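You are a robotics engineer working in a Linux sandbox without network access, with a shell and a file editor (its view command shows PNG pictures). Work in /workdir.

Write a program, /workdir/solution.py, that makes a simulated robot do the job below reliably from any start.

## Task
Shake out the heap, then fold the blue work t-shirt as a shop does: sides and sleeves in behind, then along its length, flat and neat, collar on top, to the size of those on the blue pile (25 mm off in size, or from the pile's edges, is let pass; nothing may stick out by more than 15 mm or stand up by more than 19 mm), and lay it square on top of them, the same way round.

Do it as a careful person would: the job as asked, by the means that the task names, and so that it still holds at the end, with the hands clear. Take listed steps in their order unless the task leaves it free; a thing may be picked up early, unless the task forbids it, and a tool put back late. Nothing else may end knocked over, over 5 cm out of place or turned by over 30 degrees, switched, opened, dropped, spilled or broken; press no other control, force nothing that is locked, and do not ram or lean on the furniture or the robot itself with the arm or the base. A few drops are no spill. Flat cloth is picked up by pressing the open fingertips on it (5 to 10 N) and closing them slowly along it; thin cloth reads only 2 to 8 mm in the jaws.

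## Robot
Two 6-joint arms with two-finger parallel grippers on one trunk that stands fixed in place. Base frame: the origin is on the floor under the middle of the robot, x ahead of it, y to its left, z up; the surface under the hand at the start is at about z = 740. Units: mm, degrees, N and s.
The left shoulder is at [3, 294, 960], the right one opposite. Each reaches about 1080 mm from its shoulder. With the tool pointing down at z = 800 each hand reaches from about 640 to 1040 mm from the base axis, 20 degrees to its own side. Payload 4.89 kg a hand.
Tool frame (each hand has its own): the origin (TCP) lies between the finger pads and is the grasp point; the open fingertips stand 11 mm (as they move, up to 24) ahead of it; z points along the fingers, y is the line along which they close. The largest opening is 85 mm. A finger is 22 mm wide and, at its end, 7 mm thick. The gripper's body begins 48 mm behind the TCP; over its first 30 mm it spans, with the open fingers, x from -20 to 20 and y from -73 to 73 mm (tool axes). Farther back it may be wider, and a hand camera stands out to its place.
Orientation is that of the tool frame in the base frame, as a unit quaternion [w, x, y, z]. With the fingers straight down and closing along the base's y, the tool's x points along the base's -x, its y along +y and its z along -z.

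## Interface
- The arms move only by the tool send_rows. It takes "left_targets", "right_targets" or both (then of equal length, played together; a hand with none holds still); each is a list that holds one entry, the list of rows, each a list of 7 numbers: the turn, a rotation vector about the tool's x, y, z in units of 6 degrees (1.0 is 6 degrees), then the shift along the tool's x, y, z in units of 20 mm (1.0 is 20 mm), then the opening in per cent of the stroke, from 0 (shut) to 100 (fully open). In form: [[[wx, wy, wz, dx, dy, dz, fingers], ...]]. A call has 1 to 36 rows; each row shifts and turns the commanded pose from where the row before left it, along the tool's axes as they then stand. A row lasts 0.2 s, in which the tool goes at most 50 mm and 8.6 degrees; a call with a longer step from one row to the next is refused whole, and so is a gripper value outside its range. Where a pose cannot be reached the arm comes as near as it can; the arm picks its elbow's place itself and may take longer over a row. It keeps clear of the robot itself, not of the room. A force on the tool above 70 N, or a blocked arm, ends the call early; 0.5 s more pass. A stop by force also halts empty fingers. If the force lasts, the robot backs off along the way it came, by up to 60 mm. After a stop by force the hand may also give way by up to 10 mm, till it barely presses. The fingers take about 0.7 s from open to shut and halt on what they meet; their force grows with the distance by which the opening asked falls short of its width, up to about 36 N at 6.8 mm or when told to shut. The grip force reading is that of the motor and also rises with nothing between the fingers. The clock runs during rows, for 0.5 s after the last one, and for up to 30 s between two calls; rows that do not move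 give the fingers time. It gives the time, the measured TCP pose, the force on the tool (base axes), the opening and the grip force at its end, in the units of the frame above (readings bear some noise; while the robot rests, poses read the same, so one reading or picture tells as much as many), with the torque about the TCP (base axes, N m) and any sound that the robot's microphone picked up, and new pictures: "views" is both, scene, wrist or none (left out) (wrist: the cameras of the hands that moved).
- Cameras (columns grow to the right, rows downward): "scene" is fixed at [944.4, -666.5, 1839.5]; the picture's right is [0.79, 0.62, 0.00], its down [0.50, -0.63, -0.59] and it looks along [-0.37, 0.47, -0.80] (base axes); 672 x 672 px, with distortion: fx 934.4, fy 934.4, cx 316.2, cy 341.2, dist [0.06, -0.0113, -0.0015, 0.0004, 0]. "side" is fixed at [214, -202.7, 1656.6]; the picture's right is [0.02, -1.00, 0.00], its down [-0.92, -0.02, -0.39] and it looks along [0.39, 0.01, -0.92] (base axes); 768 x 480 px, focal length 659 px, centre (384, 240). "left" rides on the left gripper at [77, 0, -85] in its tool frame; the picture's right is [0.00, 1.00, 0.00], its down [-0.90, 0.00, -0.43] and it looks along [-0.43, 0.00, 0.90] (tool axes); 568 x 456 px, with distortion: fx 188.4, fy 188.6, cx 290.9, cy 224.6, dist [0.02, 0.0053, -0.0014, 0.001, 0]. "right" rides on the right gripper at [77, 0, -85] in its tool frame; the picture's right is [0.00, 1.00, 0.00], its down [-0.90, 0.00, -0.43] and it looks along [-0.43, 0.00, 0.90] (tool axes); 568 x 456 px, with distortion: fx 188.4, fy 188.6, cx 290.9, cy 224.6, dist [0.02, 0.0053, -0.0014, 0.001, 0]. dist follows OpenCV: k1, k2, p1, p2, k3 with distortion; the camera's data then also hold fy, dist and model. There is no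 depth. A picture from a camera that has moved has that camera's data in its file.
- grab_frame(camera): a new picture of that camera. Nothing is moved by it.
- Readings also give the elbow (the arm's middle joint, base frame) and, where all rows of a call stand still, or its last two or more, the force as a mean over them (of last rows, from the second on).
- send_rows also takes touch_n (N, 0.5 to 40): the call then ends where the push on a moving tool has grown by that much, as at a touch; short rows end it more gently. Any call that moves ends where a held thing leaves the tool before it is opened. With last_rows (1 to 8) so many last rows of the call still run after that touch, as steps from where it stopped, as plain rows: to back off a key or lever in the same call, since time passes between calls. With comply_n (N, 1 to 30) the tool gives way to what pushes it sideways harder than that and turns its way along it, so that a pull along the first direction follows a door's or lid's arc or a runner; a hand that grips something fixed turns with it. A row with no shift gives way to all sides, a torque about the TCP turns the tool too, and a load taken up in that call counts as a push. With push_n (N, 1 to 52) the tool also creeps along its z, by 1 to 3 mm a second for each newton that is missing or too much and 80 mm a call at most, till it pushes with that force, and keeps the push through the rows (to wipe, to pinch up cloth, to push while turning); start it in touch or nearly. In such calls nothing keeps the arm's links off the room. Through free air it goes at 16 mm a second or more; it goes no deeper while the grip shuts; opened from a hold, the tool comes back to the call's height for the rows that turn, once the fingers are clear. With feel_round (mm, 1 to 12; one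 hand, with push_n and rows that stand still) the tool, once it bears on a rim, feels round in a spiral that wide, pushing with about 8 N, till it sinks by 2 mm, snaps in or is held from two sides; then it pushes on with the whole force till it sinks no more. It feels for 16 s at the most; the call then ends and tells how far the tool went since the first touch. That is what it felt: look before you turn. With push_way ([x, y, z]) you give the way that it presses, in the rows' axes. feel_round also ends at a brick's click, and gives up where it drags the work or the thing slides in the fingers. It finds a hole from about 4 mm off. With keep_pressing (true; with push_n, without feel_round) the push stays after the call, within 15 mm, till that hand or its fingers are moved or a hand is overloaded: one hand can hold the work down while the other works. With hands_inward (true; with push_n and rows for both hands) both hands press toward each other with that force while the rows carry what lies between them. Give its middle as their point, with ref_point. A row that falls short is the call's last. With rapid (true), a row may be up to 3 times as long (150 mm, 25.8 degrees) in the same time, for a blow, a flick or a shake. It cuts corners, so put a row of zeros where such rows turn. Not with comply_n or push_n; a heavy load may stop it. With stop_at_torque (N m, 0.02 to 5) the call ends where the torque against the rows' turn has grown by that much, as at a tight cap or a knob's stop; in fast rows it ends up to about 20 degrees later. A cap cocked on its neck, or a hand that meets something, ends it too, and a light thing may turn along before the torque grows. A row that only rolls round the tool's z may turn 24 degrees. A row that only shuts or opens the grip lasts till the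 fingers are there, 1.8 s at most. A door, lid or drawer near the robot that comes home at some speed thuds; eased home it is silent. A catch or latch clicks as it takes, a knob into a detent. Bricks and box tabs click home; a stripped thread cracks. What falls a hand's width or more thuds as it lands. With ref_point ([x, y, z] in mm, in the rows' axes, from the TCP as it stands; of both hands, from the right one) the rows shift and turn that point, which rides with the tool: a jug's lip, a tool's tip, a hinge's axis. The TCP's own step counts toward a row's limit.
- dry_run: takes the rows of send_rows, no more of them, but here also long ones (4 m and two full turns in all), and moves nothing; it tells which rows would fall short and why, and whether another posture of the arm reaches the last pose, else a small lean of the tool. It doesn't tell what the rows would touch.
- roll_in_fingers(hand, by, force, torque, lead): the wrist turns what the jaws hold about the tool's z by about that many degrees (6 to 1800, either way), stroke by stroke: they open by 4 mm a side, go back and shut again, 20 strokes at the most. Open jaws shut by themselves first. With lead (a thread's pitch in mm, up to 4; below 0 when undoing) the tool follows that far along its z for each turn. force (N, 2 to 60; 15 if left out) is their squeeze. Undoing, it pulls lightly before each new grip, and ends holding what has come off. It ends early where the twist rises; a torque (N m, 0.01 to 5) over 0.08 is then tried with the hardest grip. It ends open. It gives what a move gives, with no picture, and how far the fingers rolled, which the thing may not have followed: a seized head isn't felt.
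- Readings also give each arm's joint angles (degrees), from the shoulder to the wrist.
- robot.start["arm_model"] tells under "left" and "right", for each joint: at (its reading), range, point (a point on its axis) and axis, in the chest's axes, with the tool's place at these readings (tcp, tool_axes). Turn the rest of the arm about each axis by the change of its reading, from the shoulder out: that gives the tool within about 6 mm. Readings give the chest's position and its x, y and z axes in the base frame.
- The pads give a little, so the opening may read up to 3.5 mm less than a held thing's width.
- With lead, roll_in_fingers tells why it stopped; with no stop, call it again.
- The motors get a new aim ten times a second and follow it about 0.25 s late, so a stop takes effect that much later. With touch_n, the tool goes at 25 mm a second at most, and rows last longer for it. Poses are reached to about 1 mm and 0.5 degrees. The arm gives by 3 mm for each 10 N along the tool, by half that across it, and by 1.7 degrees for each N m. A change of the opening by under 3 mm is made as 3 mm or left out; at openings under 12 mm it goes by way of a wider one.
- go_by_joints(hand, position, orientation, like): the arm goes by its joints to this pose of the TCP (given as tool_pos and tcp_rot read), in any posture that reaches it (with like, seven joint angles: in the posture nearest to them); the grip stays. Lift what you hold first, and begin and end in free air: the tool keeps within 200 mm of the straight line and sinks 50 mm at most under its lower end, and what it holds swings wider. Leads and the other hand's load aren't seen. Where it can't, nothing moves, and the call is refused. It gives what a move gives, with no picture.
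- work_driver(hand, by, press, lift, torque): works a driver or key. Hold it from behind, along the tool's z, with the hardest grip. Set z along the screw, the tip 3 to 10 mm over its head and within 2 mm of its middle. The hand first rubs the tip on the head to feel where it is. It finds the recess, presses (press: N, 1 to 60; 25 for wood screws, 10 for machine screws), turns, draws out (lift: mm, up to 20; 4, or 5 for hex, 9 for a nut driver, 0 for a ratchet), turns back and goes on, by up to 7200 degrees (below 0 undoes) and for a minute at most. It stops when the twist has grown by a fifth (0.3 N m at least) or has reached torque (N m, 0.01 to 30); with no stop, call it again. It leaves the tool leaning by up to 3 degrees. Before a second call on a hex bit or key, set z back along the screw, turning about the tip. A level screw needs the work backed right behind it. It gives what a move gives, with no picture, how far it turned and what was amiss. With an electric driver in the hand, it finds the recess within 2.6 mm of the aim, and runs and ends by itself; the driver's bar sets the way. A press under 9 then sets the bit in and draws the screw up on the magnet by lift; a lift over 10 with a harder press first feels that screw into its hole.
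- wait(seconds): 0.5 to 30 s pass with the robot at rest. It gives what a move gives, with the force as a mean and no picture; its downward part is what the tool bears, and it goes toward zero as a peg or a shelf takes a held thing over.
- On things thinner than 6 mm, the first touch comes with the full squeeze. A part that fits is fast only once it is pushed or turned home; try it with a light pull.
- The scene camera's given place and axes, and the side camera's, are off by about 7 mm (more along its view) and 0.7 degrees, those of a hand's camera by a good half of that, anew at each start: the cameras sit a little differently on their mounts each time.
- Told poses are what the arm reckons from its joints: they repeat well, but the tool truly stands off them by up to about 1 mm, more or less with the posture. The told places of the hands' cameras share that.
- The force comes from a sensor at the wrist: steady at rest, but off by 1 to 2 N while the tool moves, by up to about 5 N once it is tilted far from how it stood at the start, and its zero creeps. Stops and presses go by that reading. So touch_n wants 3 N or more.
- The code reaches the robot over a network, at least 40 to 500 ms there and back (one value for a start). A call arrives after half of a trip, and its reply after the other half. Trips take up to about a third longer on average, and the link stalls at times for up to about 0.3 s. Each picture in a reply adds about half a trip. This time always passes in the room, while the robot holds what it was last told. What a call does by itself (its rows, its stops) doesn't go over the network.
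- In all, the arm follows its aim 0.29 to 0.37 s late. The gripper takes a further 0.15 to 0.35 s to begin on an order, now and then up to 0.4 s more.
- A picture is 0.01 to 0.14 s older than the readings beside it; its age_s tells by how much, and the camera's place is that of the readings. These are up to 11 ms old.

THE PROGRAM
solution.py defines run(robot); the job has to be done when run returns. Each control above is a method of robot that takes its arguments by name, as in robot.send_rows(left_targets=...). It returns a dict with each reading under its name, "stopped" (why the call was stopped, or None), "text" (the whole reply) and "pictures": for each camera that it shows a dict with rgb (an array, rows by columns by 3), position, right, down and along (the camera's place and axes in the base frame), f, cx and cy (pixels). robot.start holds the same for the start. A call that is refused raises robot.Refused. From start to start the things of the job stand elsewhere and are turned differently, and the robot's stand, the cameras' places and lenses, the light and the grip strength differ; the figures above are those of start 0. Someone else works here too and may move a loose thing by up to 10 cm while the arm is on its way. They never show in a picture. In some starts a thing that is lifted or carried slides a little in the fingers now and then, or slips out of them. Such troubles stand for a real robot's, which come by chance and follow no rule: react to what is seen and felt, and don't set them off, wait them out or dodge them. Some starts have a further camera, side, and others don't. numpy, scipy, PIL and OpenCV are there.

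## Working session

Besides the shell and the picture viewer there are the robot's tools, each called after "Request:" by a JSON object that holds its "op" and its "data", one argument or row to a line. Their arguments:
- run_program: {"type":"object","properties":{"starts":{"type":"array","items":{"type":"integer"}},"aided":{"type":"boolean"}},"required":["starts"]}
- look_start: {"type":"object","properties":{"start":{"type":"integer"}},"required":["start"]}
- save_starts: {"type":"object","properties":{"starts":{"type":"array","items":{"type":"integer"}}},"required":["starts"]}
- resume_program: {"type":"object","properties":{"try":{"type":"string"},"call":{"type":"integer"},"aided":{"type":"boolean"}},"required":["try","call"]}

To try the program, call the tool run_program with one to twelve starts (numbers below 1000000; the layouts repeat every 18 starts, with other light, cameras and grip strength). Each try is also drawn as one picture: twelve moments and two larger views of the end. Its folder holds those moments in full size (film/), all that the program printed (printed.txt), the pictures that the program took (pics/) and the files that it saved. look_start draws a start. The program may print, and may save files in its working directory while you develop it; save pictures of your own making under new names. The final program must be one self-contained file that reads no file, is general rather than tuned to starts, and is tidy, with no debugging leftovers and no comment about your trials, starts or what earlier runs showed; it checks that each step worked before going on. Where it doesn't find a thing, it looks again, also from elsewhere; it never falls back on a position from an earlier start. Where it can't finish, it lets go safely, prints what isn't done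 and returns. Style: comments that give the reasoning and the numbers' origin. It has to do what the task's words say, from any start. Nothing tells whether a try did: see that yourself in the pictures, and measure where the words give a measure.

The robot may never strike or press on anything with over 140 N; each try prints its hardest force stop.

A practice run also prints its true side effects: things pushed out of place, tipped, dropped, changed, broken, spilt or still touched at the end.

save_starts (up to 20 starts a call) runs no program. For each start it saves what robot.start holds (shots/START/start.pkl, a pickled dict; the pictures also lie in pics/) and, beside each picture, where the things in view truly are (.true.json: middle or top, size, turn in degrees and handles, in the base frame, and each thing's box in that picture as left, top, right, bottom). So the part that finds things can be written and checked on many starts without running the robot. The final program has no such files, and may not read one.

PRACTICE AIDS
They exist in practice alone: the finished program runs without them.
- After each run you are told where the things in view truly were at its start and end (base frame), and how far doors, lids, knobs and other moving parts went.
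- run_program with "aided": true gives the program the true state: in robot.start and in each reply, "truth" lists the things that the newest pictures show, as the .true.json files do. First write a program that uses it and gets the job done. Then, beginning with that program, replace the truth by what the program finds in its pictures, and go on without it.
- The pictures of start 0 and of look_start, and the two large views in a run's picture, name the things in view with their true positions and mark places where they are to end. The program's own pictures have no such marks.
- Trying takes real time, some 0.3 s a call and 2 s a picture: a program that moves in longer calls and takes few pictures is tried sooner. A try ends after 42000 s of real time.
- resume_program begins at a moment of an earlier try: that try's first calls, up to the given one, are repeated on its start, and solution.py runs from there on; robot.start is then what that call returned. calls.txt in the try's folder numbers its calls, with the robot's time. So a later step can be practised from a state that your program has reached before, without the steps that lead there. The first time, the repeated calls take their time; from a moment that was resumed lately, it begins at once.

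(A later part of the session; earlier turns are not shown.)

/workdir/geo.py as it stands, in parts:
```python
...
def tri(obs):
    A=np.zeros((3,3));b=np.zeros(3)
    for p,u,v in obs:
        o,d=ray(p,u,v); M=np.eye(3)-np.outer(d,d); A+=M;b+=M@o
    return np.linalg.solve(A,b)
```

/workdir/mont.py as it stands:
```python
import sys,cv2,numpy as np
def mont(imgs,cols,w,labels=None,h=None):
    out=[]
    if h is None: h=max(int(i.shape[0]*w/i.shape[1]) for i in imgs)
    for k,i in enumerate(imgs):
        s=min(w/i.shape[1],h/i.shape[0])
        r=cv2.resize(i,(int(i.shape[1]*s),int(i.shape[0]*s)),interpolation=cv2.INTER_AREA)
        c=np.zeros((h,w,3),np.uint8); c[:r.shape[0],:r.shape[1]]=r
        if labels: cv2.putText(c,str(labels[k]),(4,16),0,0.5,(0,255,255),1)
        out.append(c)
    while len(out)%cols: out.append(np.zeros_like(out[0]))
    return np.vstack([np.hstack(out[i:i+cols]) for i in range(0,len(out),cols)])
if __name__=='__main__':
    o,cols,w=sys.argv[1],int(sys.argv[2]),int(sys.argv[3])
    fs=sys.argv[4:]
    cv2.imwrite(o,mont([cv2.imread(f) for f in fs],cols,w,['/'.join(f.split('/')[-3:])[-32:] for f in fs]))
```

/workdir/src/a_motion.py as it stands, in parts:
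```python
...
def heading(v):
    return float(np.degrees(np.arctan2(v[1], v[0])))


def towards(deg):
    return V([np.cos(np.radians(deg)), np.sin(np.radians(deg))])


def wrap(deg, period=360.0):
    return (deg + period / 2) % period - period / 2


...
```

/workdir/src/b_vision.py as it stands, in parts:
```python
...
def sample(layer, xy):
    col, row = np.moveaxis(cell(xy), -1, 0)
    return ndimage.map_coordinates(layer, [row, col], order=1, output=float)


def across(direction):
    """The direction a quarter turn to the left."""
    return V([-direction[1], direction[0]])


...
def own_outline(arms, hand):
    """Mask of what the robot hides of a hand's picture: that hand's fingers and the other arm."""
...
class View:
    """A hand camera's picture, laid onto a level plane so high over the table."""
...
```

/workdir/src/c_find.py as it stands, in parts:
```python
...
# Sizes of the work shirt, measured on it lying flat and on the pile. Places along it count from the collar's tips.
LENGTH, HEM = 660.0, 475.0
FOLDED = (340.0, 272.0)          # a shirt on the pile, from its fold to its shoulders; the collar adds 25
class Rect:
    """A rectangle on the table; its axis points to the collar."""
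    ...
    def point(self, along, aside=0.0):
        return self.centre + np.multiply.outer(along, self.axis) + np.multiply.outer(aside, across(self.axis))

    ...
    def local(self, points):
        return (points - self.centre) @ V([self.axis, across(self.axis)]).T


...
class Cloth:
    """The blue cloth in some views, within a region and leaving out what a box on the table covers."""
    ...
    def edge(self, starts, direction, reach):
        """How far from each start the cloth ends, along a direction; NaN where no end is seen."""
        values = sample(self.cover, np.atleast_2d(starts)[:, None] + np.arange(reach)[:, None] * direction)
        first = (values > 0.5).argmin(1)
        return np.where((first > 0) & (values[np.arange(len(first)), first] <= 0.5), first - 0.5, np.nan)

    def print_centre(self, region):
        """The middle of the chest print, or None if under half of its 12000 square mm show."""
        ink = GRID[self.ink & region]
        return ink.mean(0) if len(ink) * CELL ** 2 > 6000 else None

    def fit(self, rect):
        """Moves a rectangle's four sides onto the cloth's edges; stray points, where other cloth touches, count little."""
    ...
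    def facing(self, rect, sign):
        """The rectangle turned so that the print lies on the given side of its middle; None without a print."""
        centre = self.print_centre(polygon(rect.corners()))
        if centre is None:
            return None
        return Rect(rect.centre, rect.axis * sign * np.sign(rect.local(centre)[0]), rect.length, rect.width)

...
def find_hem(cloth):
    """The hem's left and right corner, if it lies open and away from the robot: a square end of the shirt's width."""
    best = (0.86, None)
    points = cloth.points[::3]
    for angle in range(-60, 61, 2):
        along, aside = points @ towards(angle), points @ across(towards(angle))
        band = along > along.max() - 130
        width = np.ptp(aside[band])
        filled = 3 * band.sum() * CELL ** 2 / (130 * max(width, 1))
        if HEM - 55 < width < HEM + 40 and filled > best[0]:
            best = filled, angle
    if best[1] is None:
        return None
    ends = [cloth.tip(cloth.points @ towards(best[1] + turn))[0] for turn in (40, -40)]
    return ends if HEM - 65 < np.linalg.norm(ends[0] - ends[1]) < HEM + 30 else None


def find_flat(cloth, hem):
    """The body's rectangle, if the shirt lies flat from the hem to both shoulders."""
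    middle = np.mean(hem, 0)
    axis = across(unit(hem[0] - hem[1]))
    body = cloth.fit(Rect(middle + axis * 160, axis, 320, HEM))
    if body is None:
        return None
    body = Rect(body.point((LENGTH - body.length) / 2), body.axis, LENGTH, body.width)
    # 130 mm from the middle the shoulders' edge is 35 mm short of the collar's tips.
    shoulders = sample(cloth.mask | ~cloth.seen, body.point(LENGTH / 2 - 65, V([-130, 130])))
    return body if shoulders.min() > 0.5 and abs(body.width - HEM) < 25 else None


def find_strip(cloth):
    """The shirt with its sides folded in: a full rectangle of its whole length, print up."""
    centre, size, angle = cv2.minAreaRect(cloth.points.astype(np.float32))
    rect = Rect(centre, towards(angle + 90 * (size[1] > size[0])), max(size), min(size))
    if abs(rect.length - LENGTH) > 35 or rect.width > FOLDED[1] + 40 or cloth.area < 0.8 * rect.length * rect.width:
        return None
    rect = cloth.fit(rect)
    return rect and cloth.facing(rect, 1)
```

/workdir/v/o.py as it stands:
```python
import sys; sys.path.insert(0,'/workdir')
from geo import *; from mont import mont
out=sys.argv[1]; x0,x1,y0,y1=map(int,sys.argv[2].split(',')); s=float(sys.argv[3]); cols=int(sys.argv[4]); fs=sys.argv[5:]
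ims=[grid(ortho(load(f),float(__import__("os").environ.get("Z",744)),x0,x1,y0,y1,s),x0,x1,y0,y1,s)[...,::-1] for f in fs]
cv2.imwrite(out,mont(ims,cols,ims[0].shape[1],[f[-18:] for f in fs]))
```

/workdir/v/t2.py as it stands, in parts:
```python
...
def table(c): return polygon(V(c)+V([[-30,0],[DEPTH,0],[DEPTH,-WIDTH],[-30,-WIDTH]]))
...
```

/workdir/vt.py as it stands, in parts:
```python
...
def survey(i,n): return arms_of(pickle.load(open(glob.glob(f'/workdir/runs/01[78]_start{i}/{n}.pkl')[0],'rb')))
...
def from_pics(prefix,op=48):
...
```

View /workdir/v/a.png

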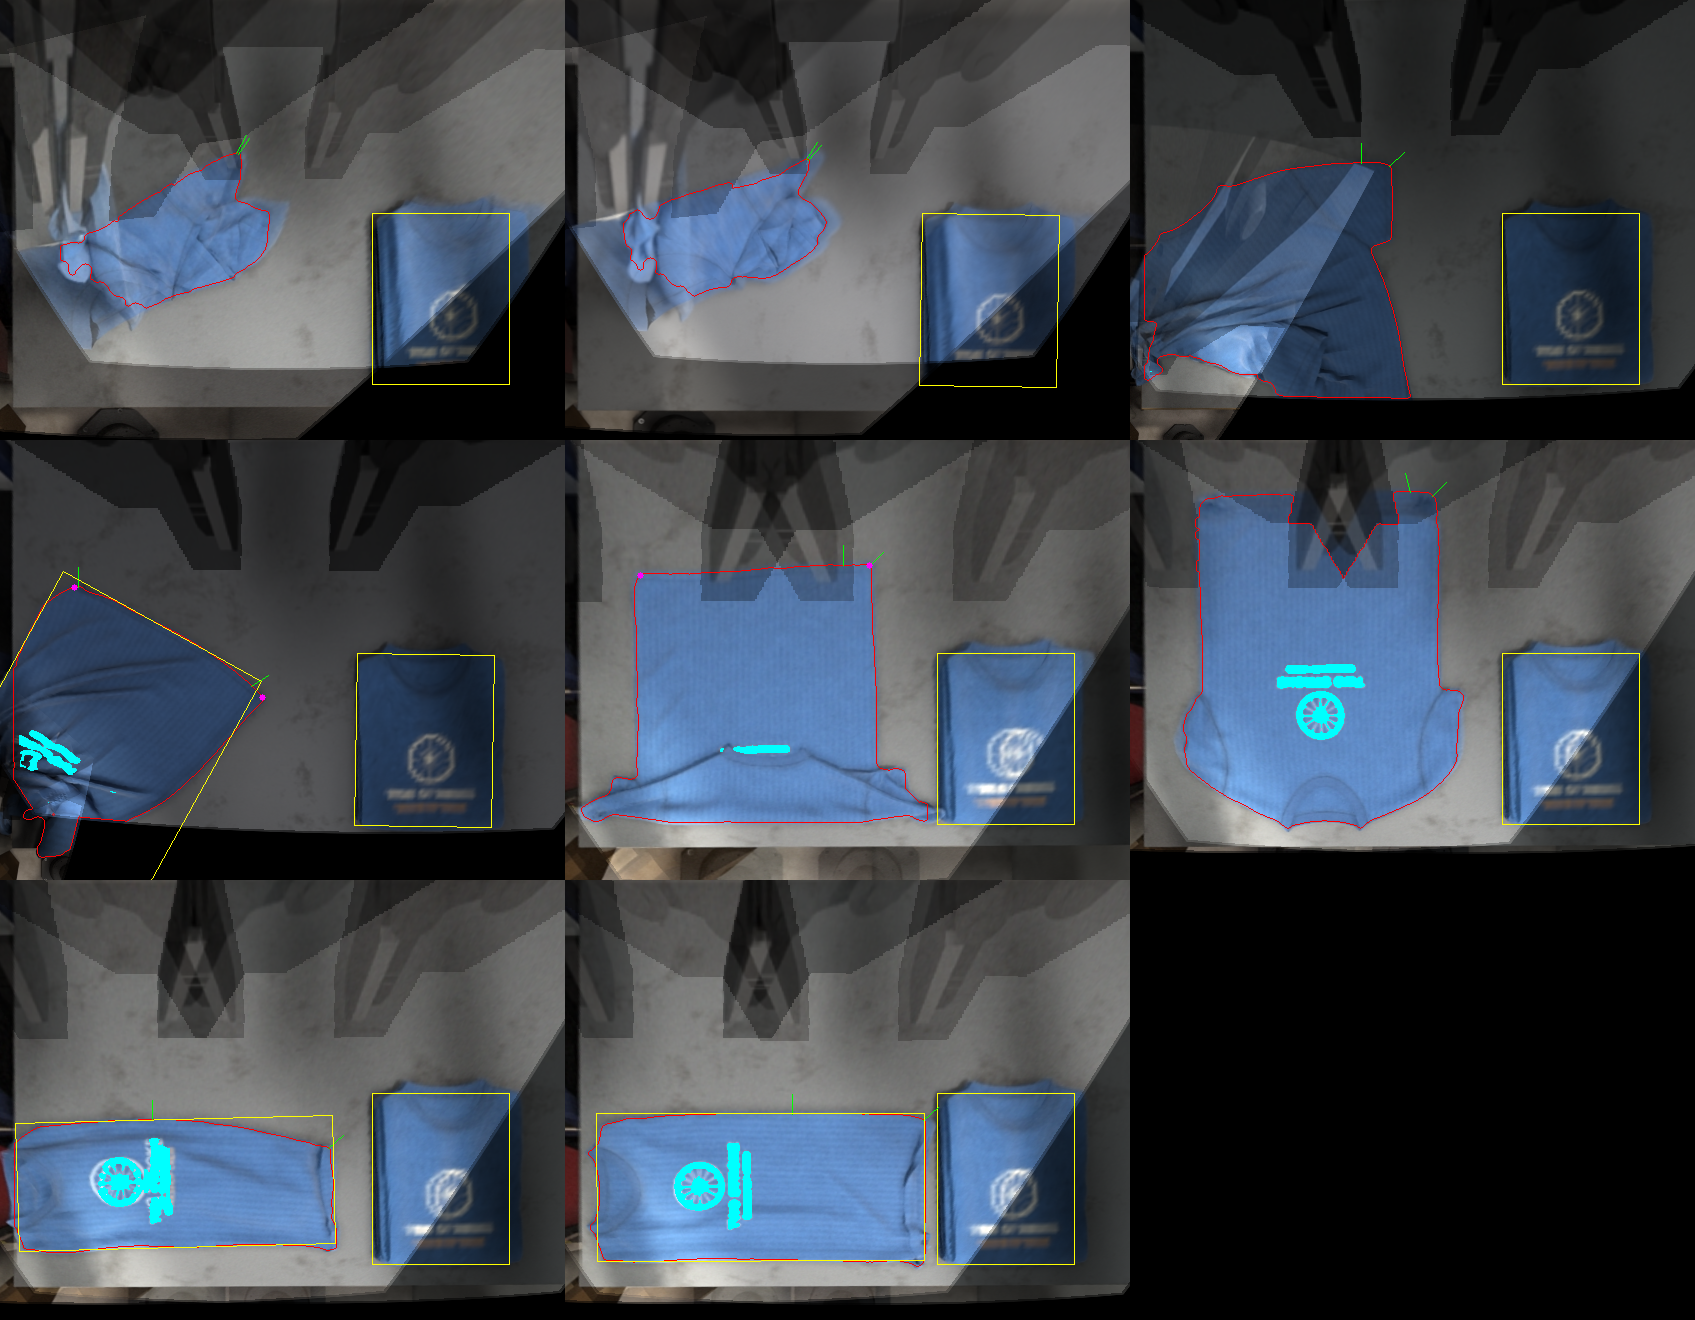

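```bash
cd /workdir && ls runs/016_start3/pics | grep png | tr '\n' ' '; Z=795 python v/o.py v/a.png 300,800,-600,-110 0.8 2 runs/015_start3/pics/073_side.png runs/016_start3/pics/071_side.png; python - <<'EOF'
import cv2
from mont import mont
fs=['runs/015_start3/pics/067_scene.png','runs/015_start3/pics/069_scene.png','runs/015_start3/pics/071_scene.png','runs/015_start3/pics/074_scene.png']
import glob
fs+=sorted(glob.glob('runs/016_start3/pics/*scene.png'))[-3:]
cv2.imwrite('v/b.png',mont([cv2.resize(cv2.imread(f)[120:560,0:440],None,fx=1,fy=1) for f in fs],4,440,fs))
EOF
```

```text
061_side.png 064_left.png 064_right.png 066_side.png 067_scene.png 069_scene.png 070_left.png 070_right.png 071_side.png 072_scene.png 
```

View /workdir/v/a.png

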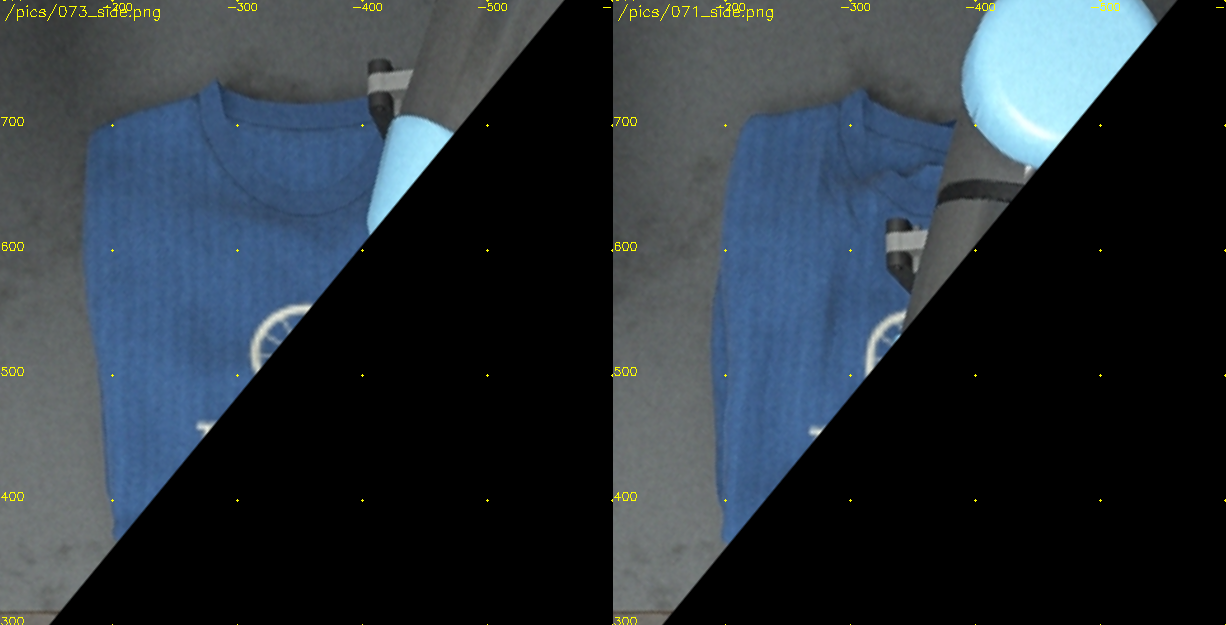

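View /workdir/v/b.png

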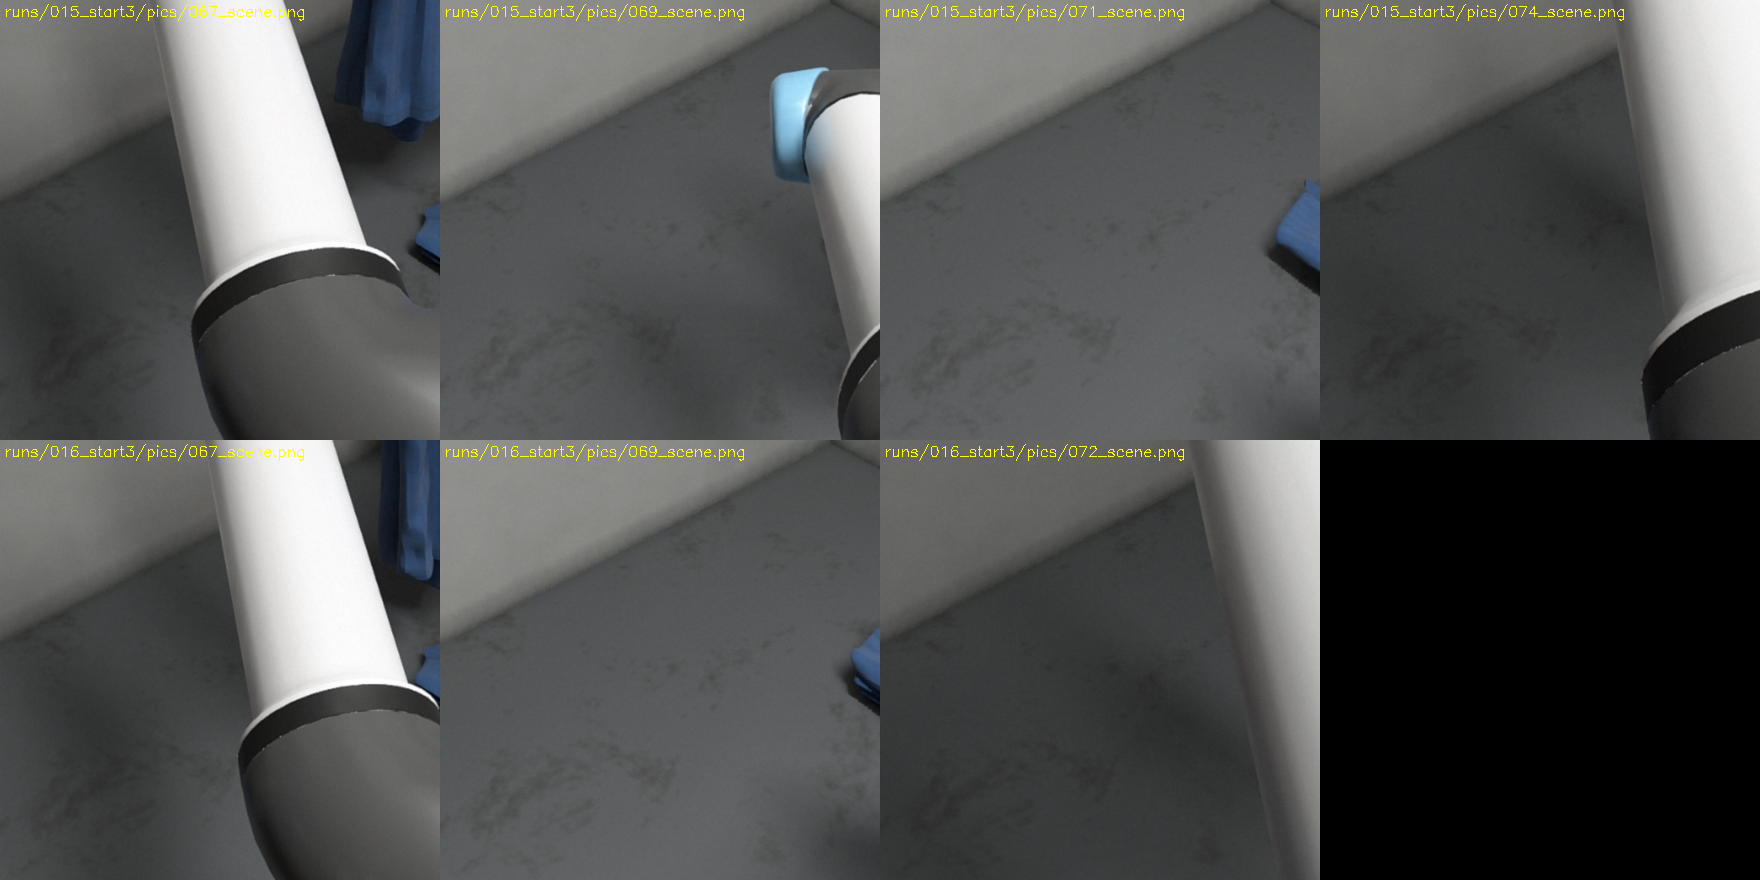

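```bash
cd /workdir && Z=795 python v/o.py v/a.png 300,800,-600,-110 0.8 2 runs/015_start3/pics/072_right.png runs/016_start3/pics/070_right.png; python - <<'EOF'
import cv2
from mont import mont
fs=['runs/015_start3/pics/067_scene.png','runs/015_start3/pics/069_scene.png','runs/015_start3/pics/071_scene.png','runs/015_start3/pics/074_scene.png']
import glob
fs+=sorted(glob.glob('runs/016_start3/pics/*scene.png'))[-3:]
cv2.imwrite('v/b.png',mont([cv2.resize(cv2.imread(f)[60:520,330:672],None,fx=1.3,fy=1.3) for f in fs],4,440,fs))
EOF
```

```text
(no output)
```

View /workdir/v/a.png

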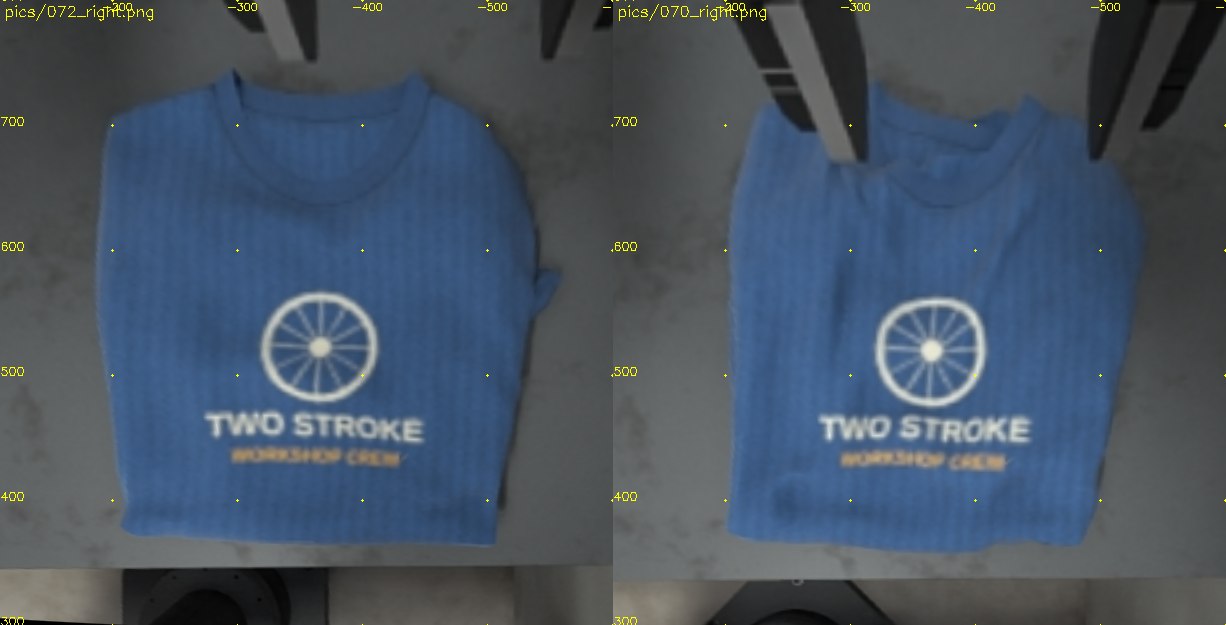

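View /workdir/v/b.png

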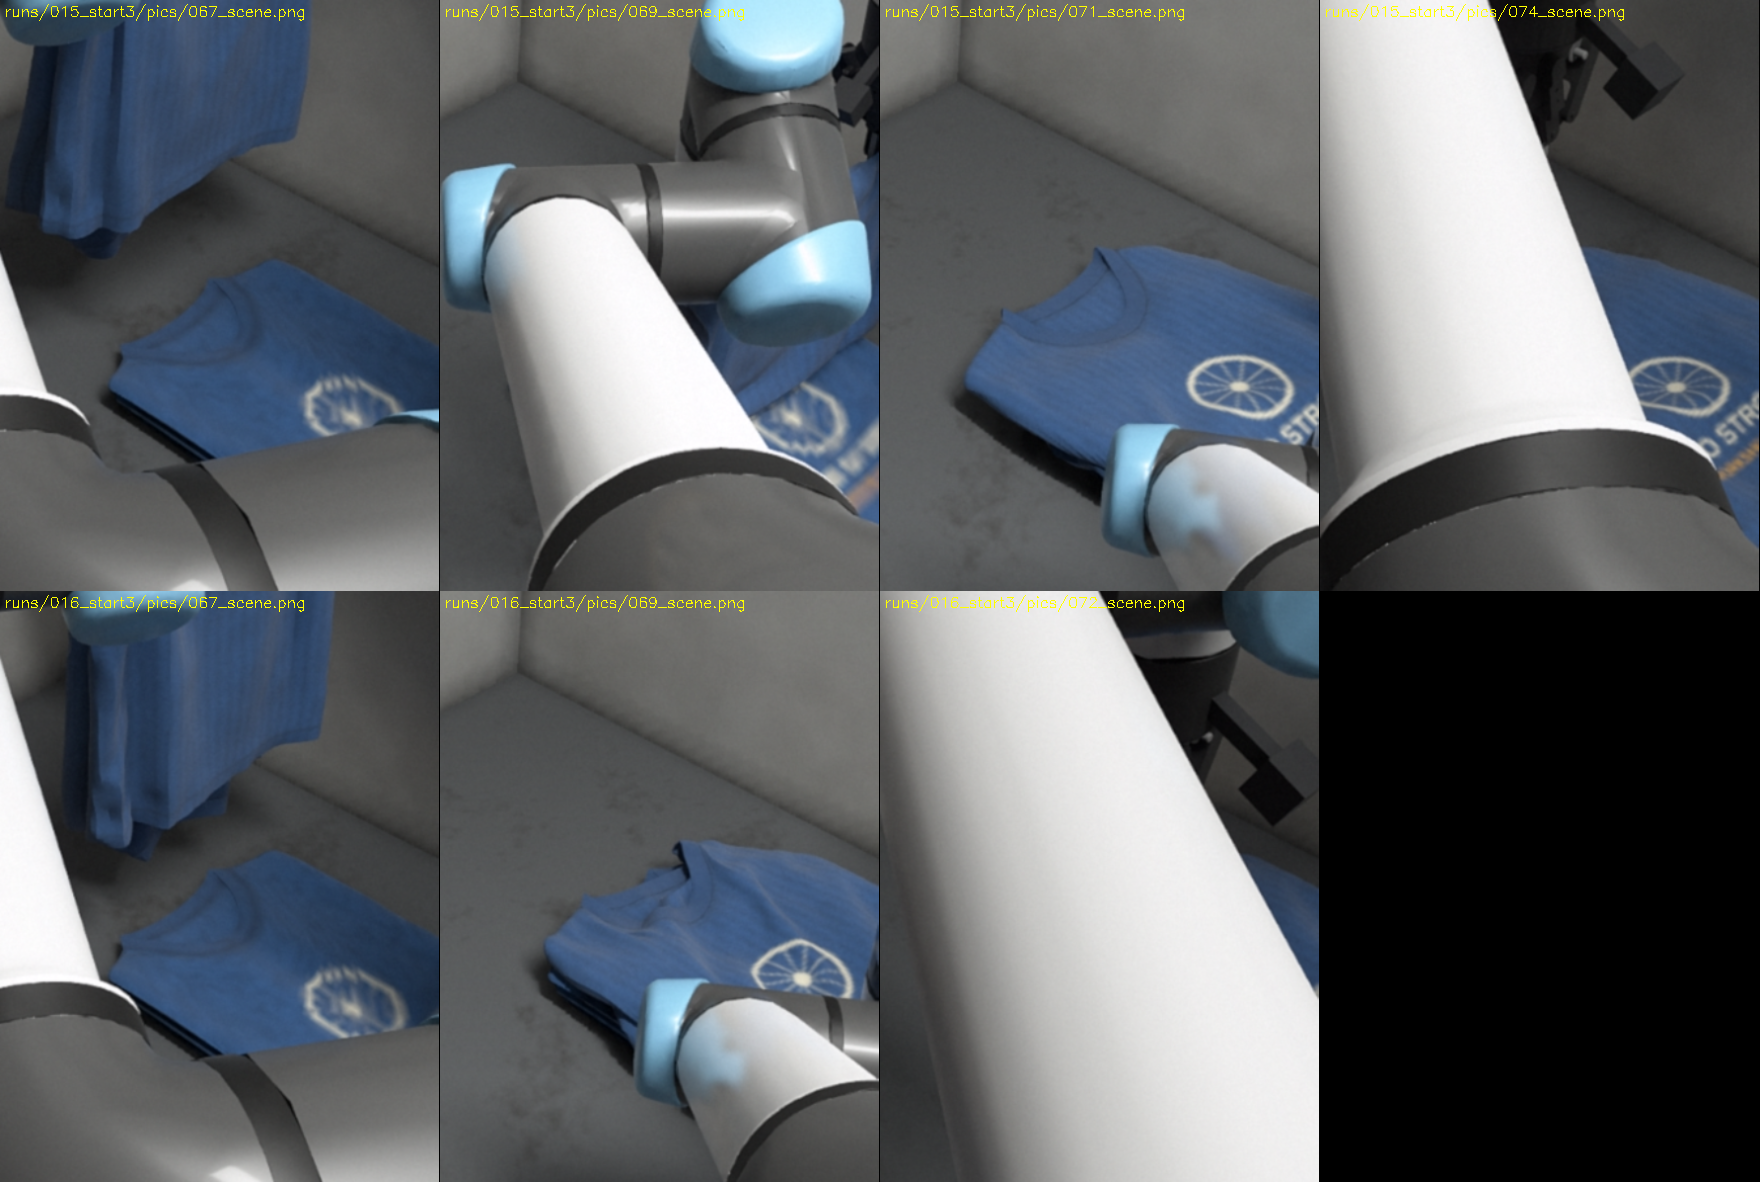

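```bash
cd /workdir && python - <<'EOF'
from vt import *
from v.t2 import TAB
ims=[]
for i in (0,1,2,3,9,17):
    for n in 'ab':
        im=survey(i,n).last['pictures']['left']['rgb']; ims.append(cv2.resize(im[100:400,0:300,::-1],None,fx=1.4,fy=1.4))
cv2.imwrite('v/a.png',mont(ims,4,420))
EOF
```

```text
(no output)
```

View /workdir/v/a.png

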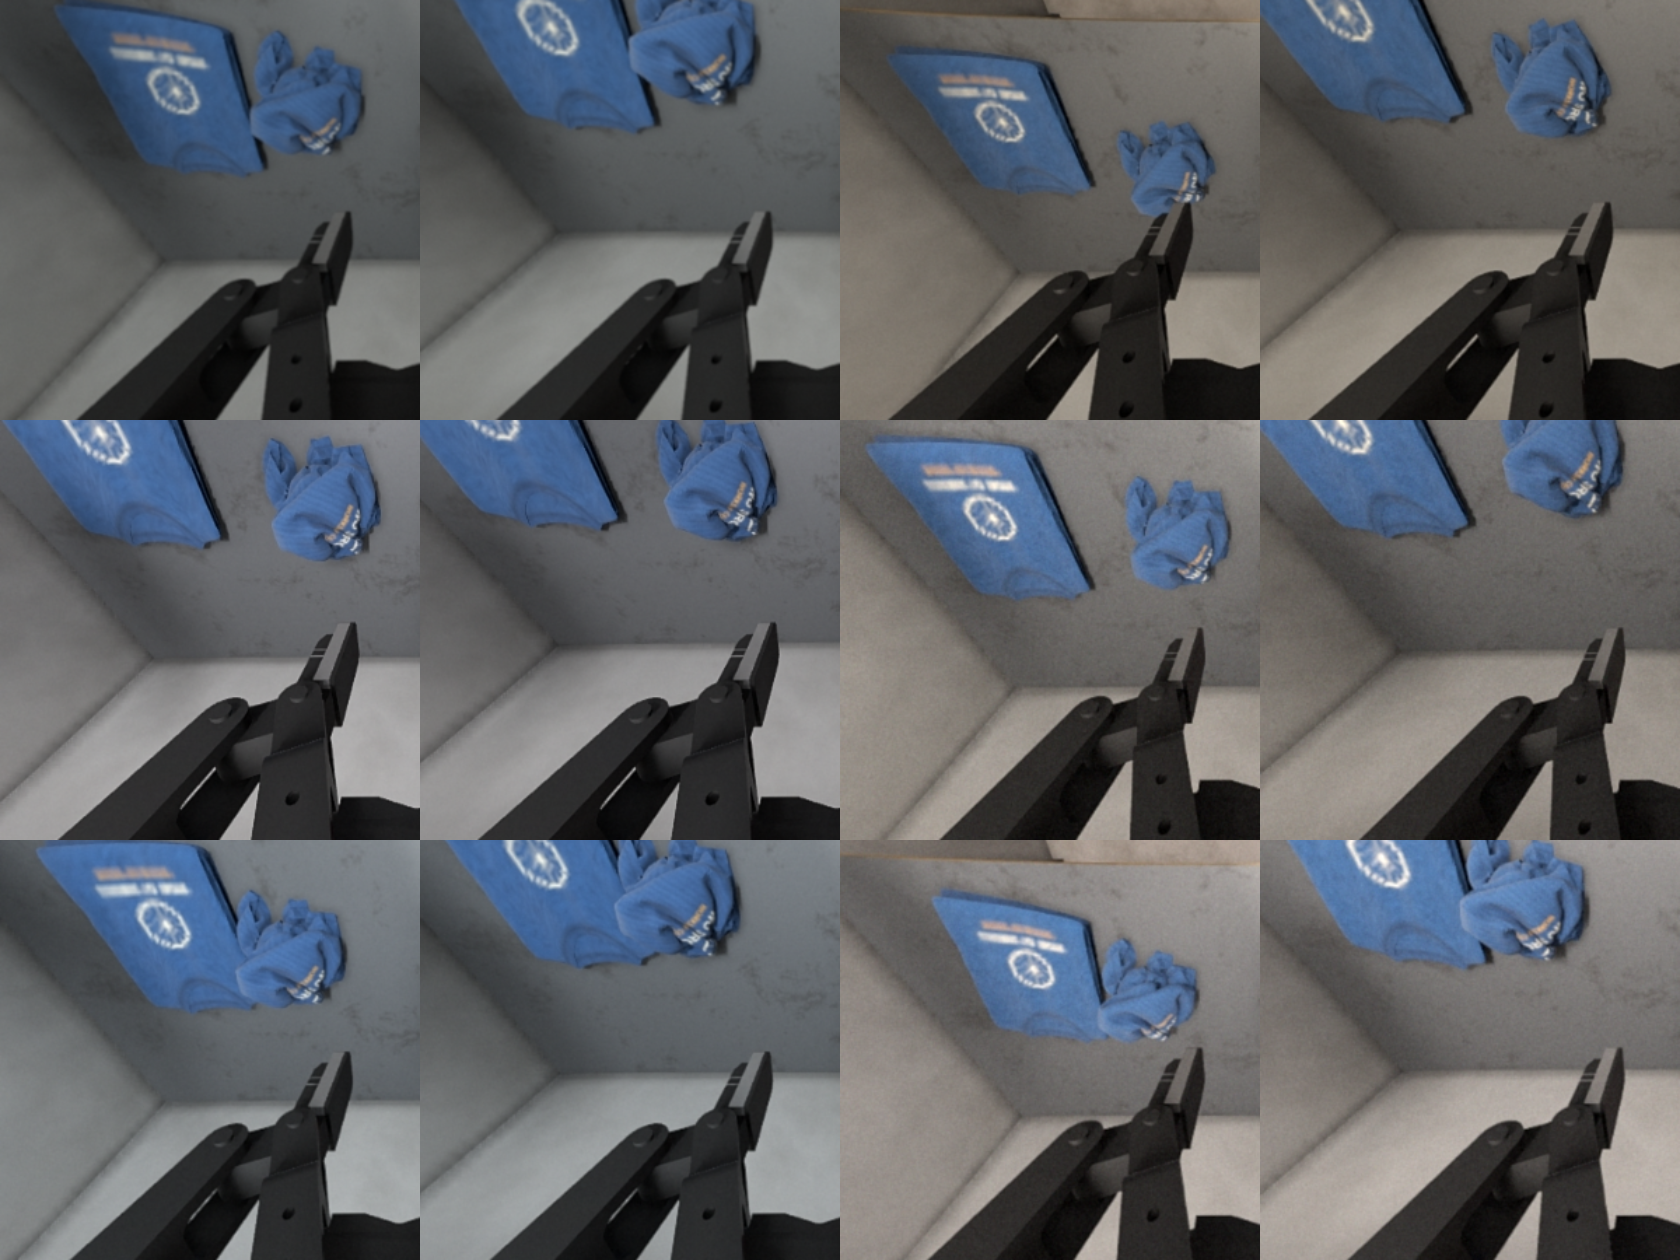

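```bash
cd /workdir && python - <<'EOF'
from vt import *
from v.t2 import TAB
ims=[]
for i in (0,1,2,3,9,17):
    for n in 'ab':
        im=survey(i,n).last['pictures']['left']['rgb']; ims.append(cv2.resize(im[0:300,268:,::-1],None,fx=1.4,fy=1.4))
cv2.imwrite('v/a.png',mont(ims,4,420))
EOF
```

```text
(no output)
```

View /workdir/v/a.png

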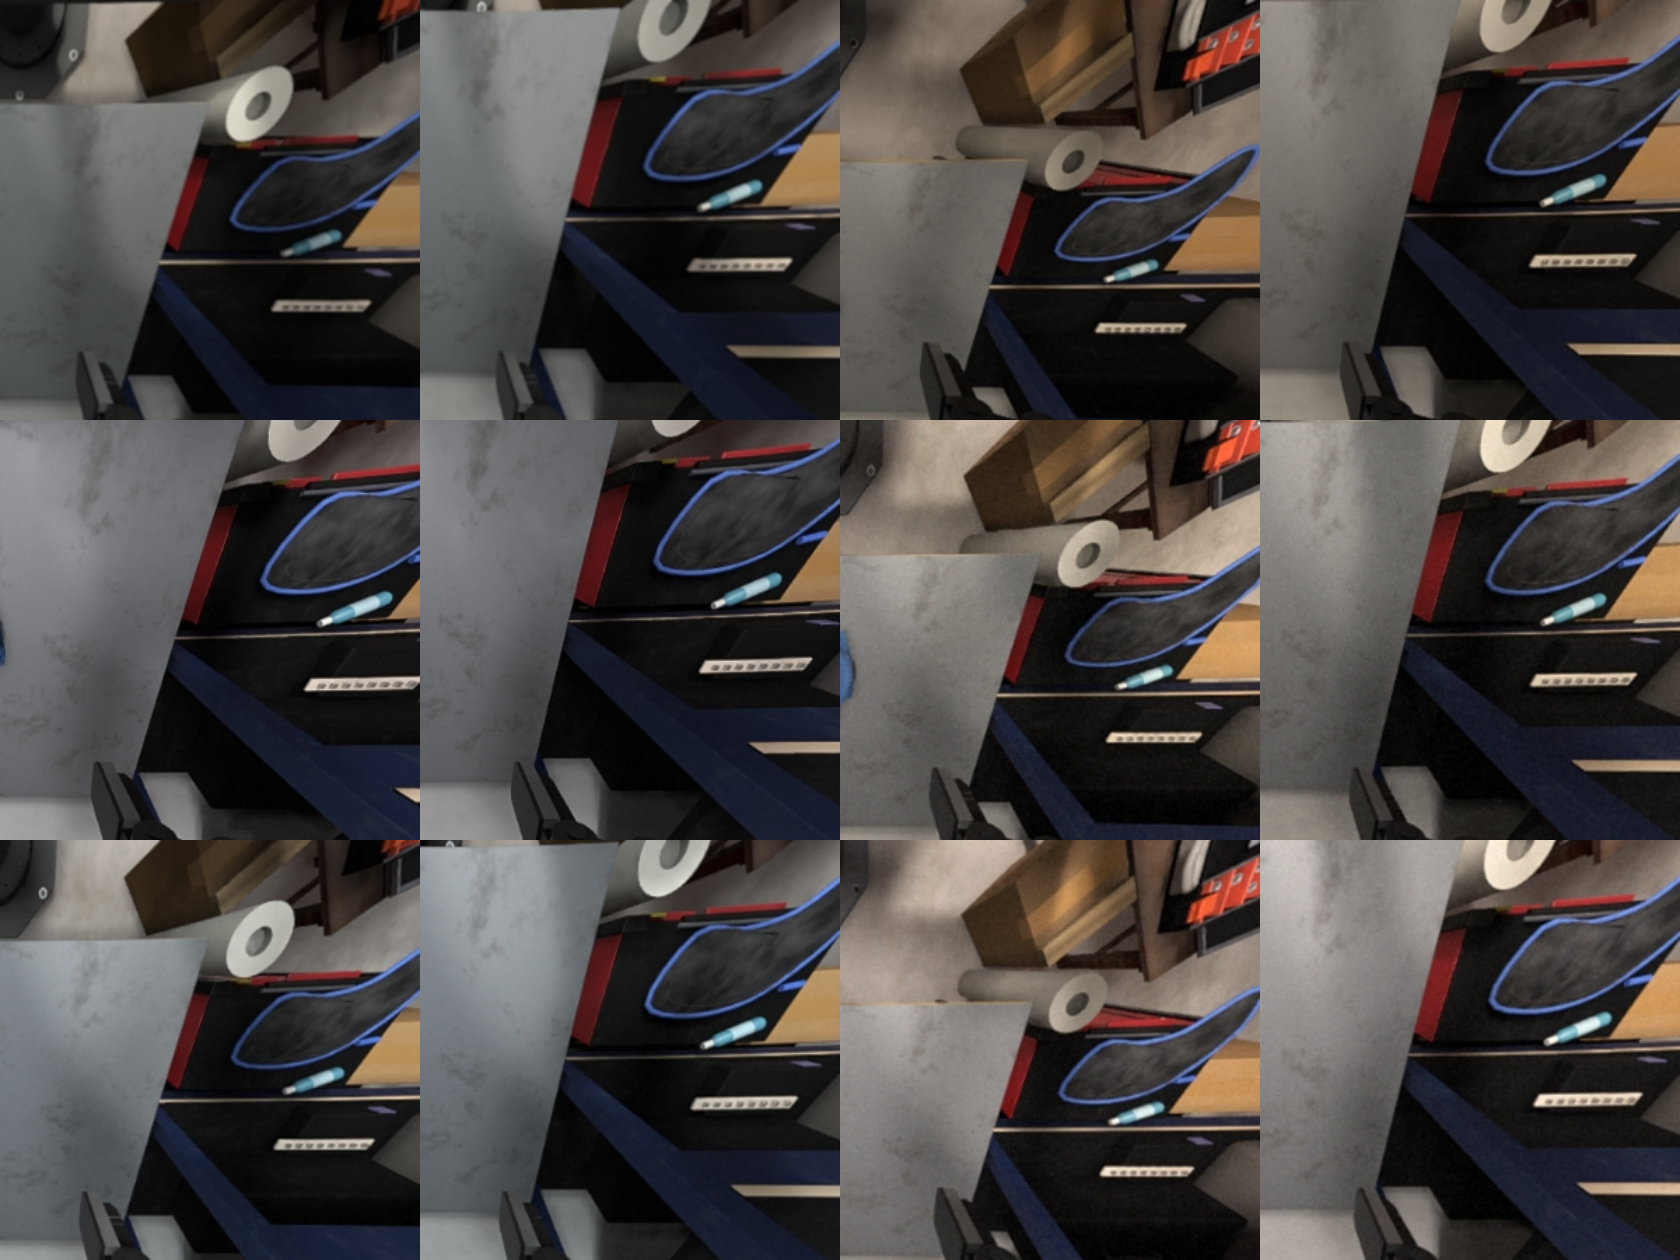

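```bash
cd /workdir && python - <<'EOF'
from vt import *
from v.t2 import TAB
def T(i,a,b):
    c=[survey(i,n).last['pictures']['left'] for n in 'ab']
    return geo.tri([(c[0],268+a[0]/1.4,a[1]/1.4),(c[1],268+b[0]/1.4,b[1]/1.4)])-V([*TAB[i],740])
print('tube',T(0,(258,106),(250,15)),T(1,(233,161),(253,7)),T(17,(236,164),(255,8)))
print('seat',T(1,(218,252),(227,168)),T(17,(221,255),(232,172)))
print('chest',T(1,(193,196),(203,88)),T(17,(196,198),(207,90)))
print('marker',T(1,(266,280),(282,204)),T(17,(270,284),(286,209)))
EOF
```

```text
tube [17.5 93.2 -6.7] [  4.6 103.  -29.2] [  7.6 112.4 -34.4]
seat [ 237.7  229.8 -132.3] [ 255.7  267.2 -164.1]
chest [  89.6  111.9 -136.2] [  95.7  134.8 -160.1]
marker [ 320.9  394.9 -118.4] [ 345.2  441.1 -147.3]
```

```bash
cd /workdir && python - <<'EOF'
s=open('src/c_find.py').read()
a=s.index('    best = (0.86, None)'); b=s.index('    if best[1] is None:')
s=s[:a]+'''    best = (0.86, None)
    points = cloth.points[::3]
    for angle in range(-60, 61, 2):
        ahead, left = towards(angle), across(towards(angle))
        along = points @ ahead
        aside = points[along > along.max() - 130] @ left
        if HEM - 55 < np.ptp(aside) < HEM + 40:
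            band = np.stack(np.meshgrid(along.max() - np.arange(2, 130, 4), np.linspace(aside.min(), aside.max(), 50)), -1)
            cover = sample(cloth.cover, band @ V([ahead, left]))
            best = max(best, (np.nanmean(cover), angle), key=lambda option: option[0])
'''+s[b:]
s=s.replace('''    shoulders = sample(cloth.mask | ~cloth.seen, body.point(LENGTH / 2 - 65, V([-130, 130])))
''','''    shoulders = sample(cloth.mask, body.point(LENGTH / 2 - 75, V([-130, 130])))
''')
s=s.replace('''    rect = cloth.fit(rect)
    return rect and cloth.facing(rect, 1)
''','''    rect = cloth.fit(rect)
    rect = rect and cloth.facing(rect, 1)
    if rect is None or abs(wrap(heading(rect.axis) - 90)) > 40:
        return None
    # The collar may hang over the table's edge and the hem may touch the pile, so the print gives the place.
    along = rect.local(cloth.print_centre(cloth.mask))[0]
    return Rect(rect.point(along + PRINT - LENGTH / 2), rect.axis, LENGTH, rect.width)
''')
s=s.replace("LENGTH, HEM = 660.0, 475.0","LENGTH, HEM, PRINT = 660.0, 475.0, 262.0")
s=s.replace("if abs(rect.length - LENGTH) > 35 or","if not LENGTH - 130 < rect.length < LENGTH + 35 or")
open('src/c_find.py','w').write(s)
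EOF
cat >> v/t5.py <<'EOF'
A=from_pics('014_start3/pics/047')
for h in HANDS:
  c=Cloth([View(A.last['pictures'][h],own_outline(A,h),3)],table(TAB[3])|True,Rect(V(PIL[3][:2])+V([-10,-3]),towards(0),343,273)); pc=c.print_centre(c.mask); print(h,pc,c.points[:,0].min(),c.points[:,0].max(),[(u,c.edge(pc+V([0,u]),V([-1,0]),400)) for u in (-146,-130,-120,120,130,146)])
EOF
python v/t5.py; grep truth runs/014_start3/printed.txt | head -4
```

```text
008_start3/pics/006 area 71128.0 hem None ink 0
008_start4/pics/006 area 65748.0 hem None ink 0
008_start3/pics/016 area 194540.0 hem None ink 8
008_start4/pics/016 area 168012.0 hem [array([792., 322.]), array([572., -54.])] ink 4964
008_start3/pics/028 area 256260.0 hem [array([872., 374.]), array([892., -84.])] ink 1724
    [706.8 144.4] -178.4810050899326 660.0 484.0437507811723 [72.4 -1.7]
014_start3/pics/047 area 294912.0 hem [array([1020.,  376.]), array([1032.,  -78.])] ink 11088
    [535.5 172.7] 91.45177950715393 660.0 255.6517985829517 [68.  -6.1]
014_start3/pics/061 area 153772.0 hem None ink 11500
    [528.4 145.7] 90.1220754383788 660.0 294.91277834014346 [68.  -2.9]
015_start3/pics/058 area 192220.0 hem None ink 11380
left [634.3 145.5] 364.0 1034.0 [(-146, array([235.5])), (-130, array([242.5])), (-120, array([246.5])), (120, array([239.5])), (130, array([235.5])), (146, array([226.5]))]
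right [634.3 142.8] 362.0 1040.0 [(-146, array([235.5])), (-130, array([242.5])), (-120, array([246.5])), (120, array([240.5])), (130, array([236.5])), (146, array([226.5]))]
   truth [[1031, -75, 752], [1026, 365, 753], [560, 383, 745], [574, -105, 741]] neck [377.0, 137.0, 742.0] open 0.91 top 784.0
   truth [[1029, -73, 752], [1026, 365, 753], [560, 383, 745], [574, -105, 741]] neck [377.0, 137.0, 742.0] open 0.91 top 784.0
   truth [[1033, -51, 751], [1023, 348, 756], [560, 383, 745], [575, -105, 741]] neck [378.0, 121.0, 742.0] open 0.87 top 784.0
   truth [[434, -105, 1195], [471, -86, 929], [485, 340, 805], [395, 364, 1089]] neck [468.0, 485.0, 1156.0] open 0.16 top 1299.0
```

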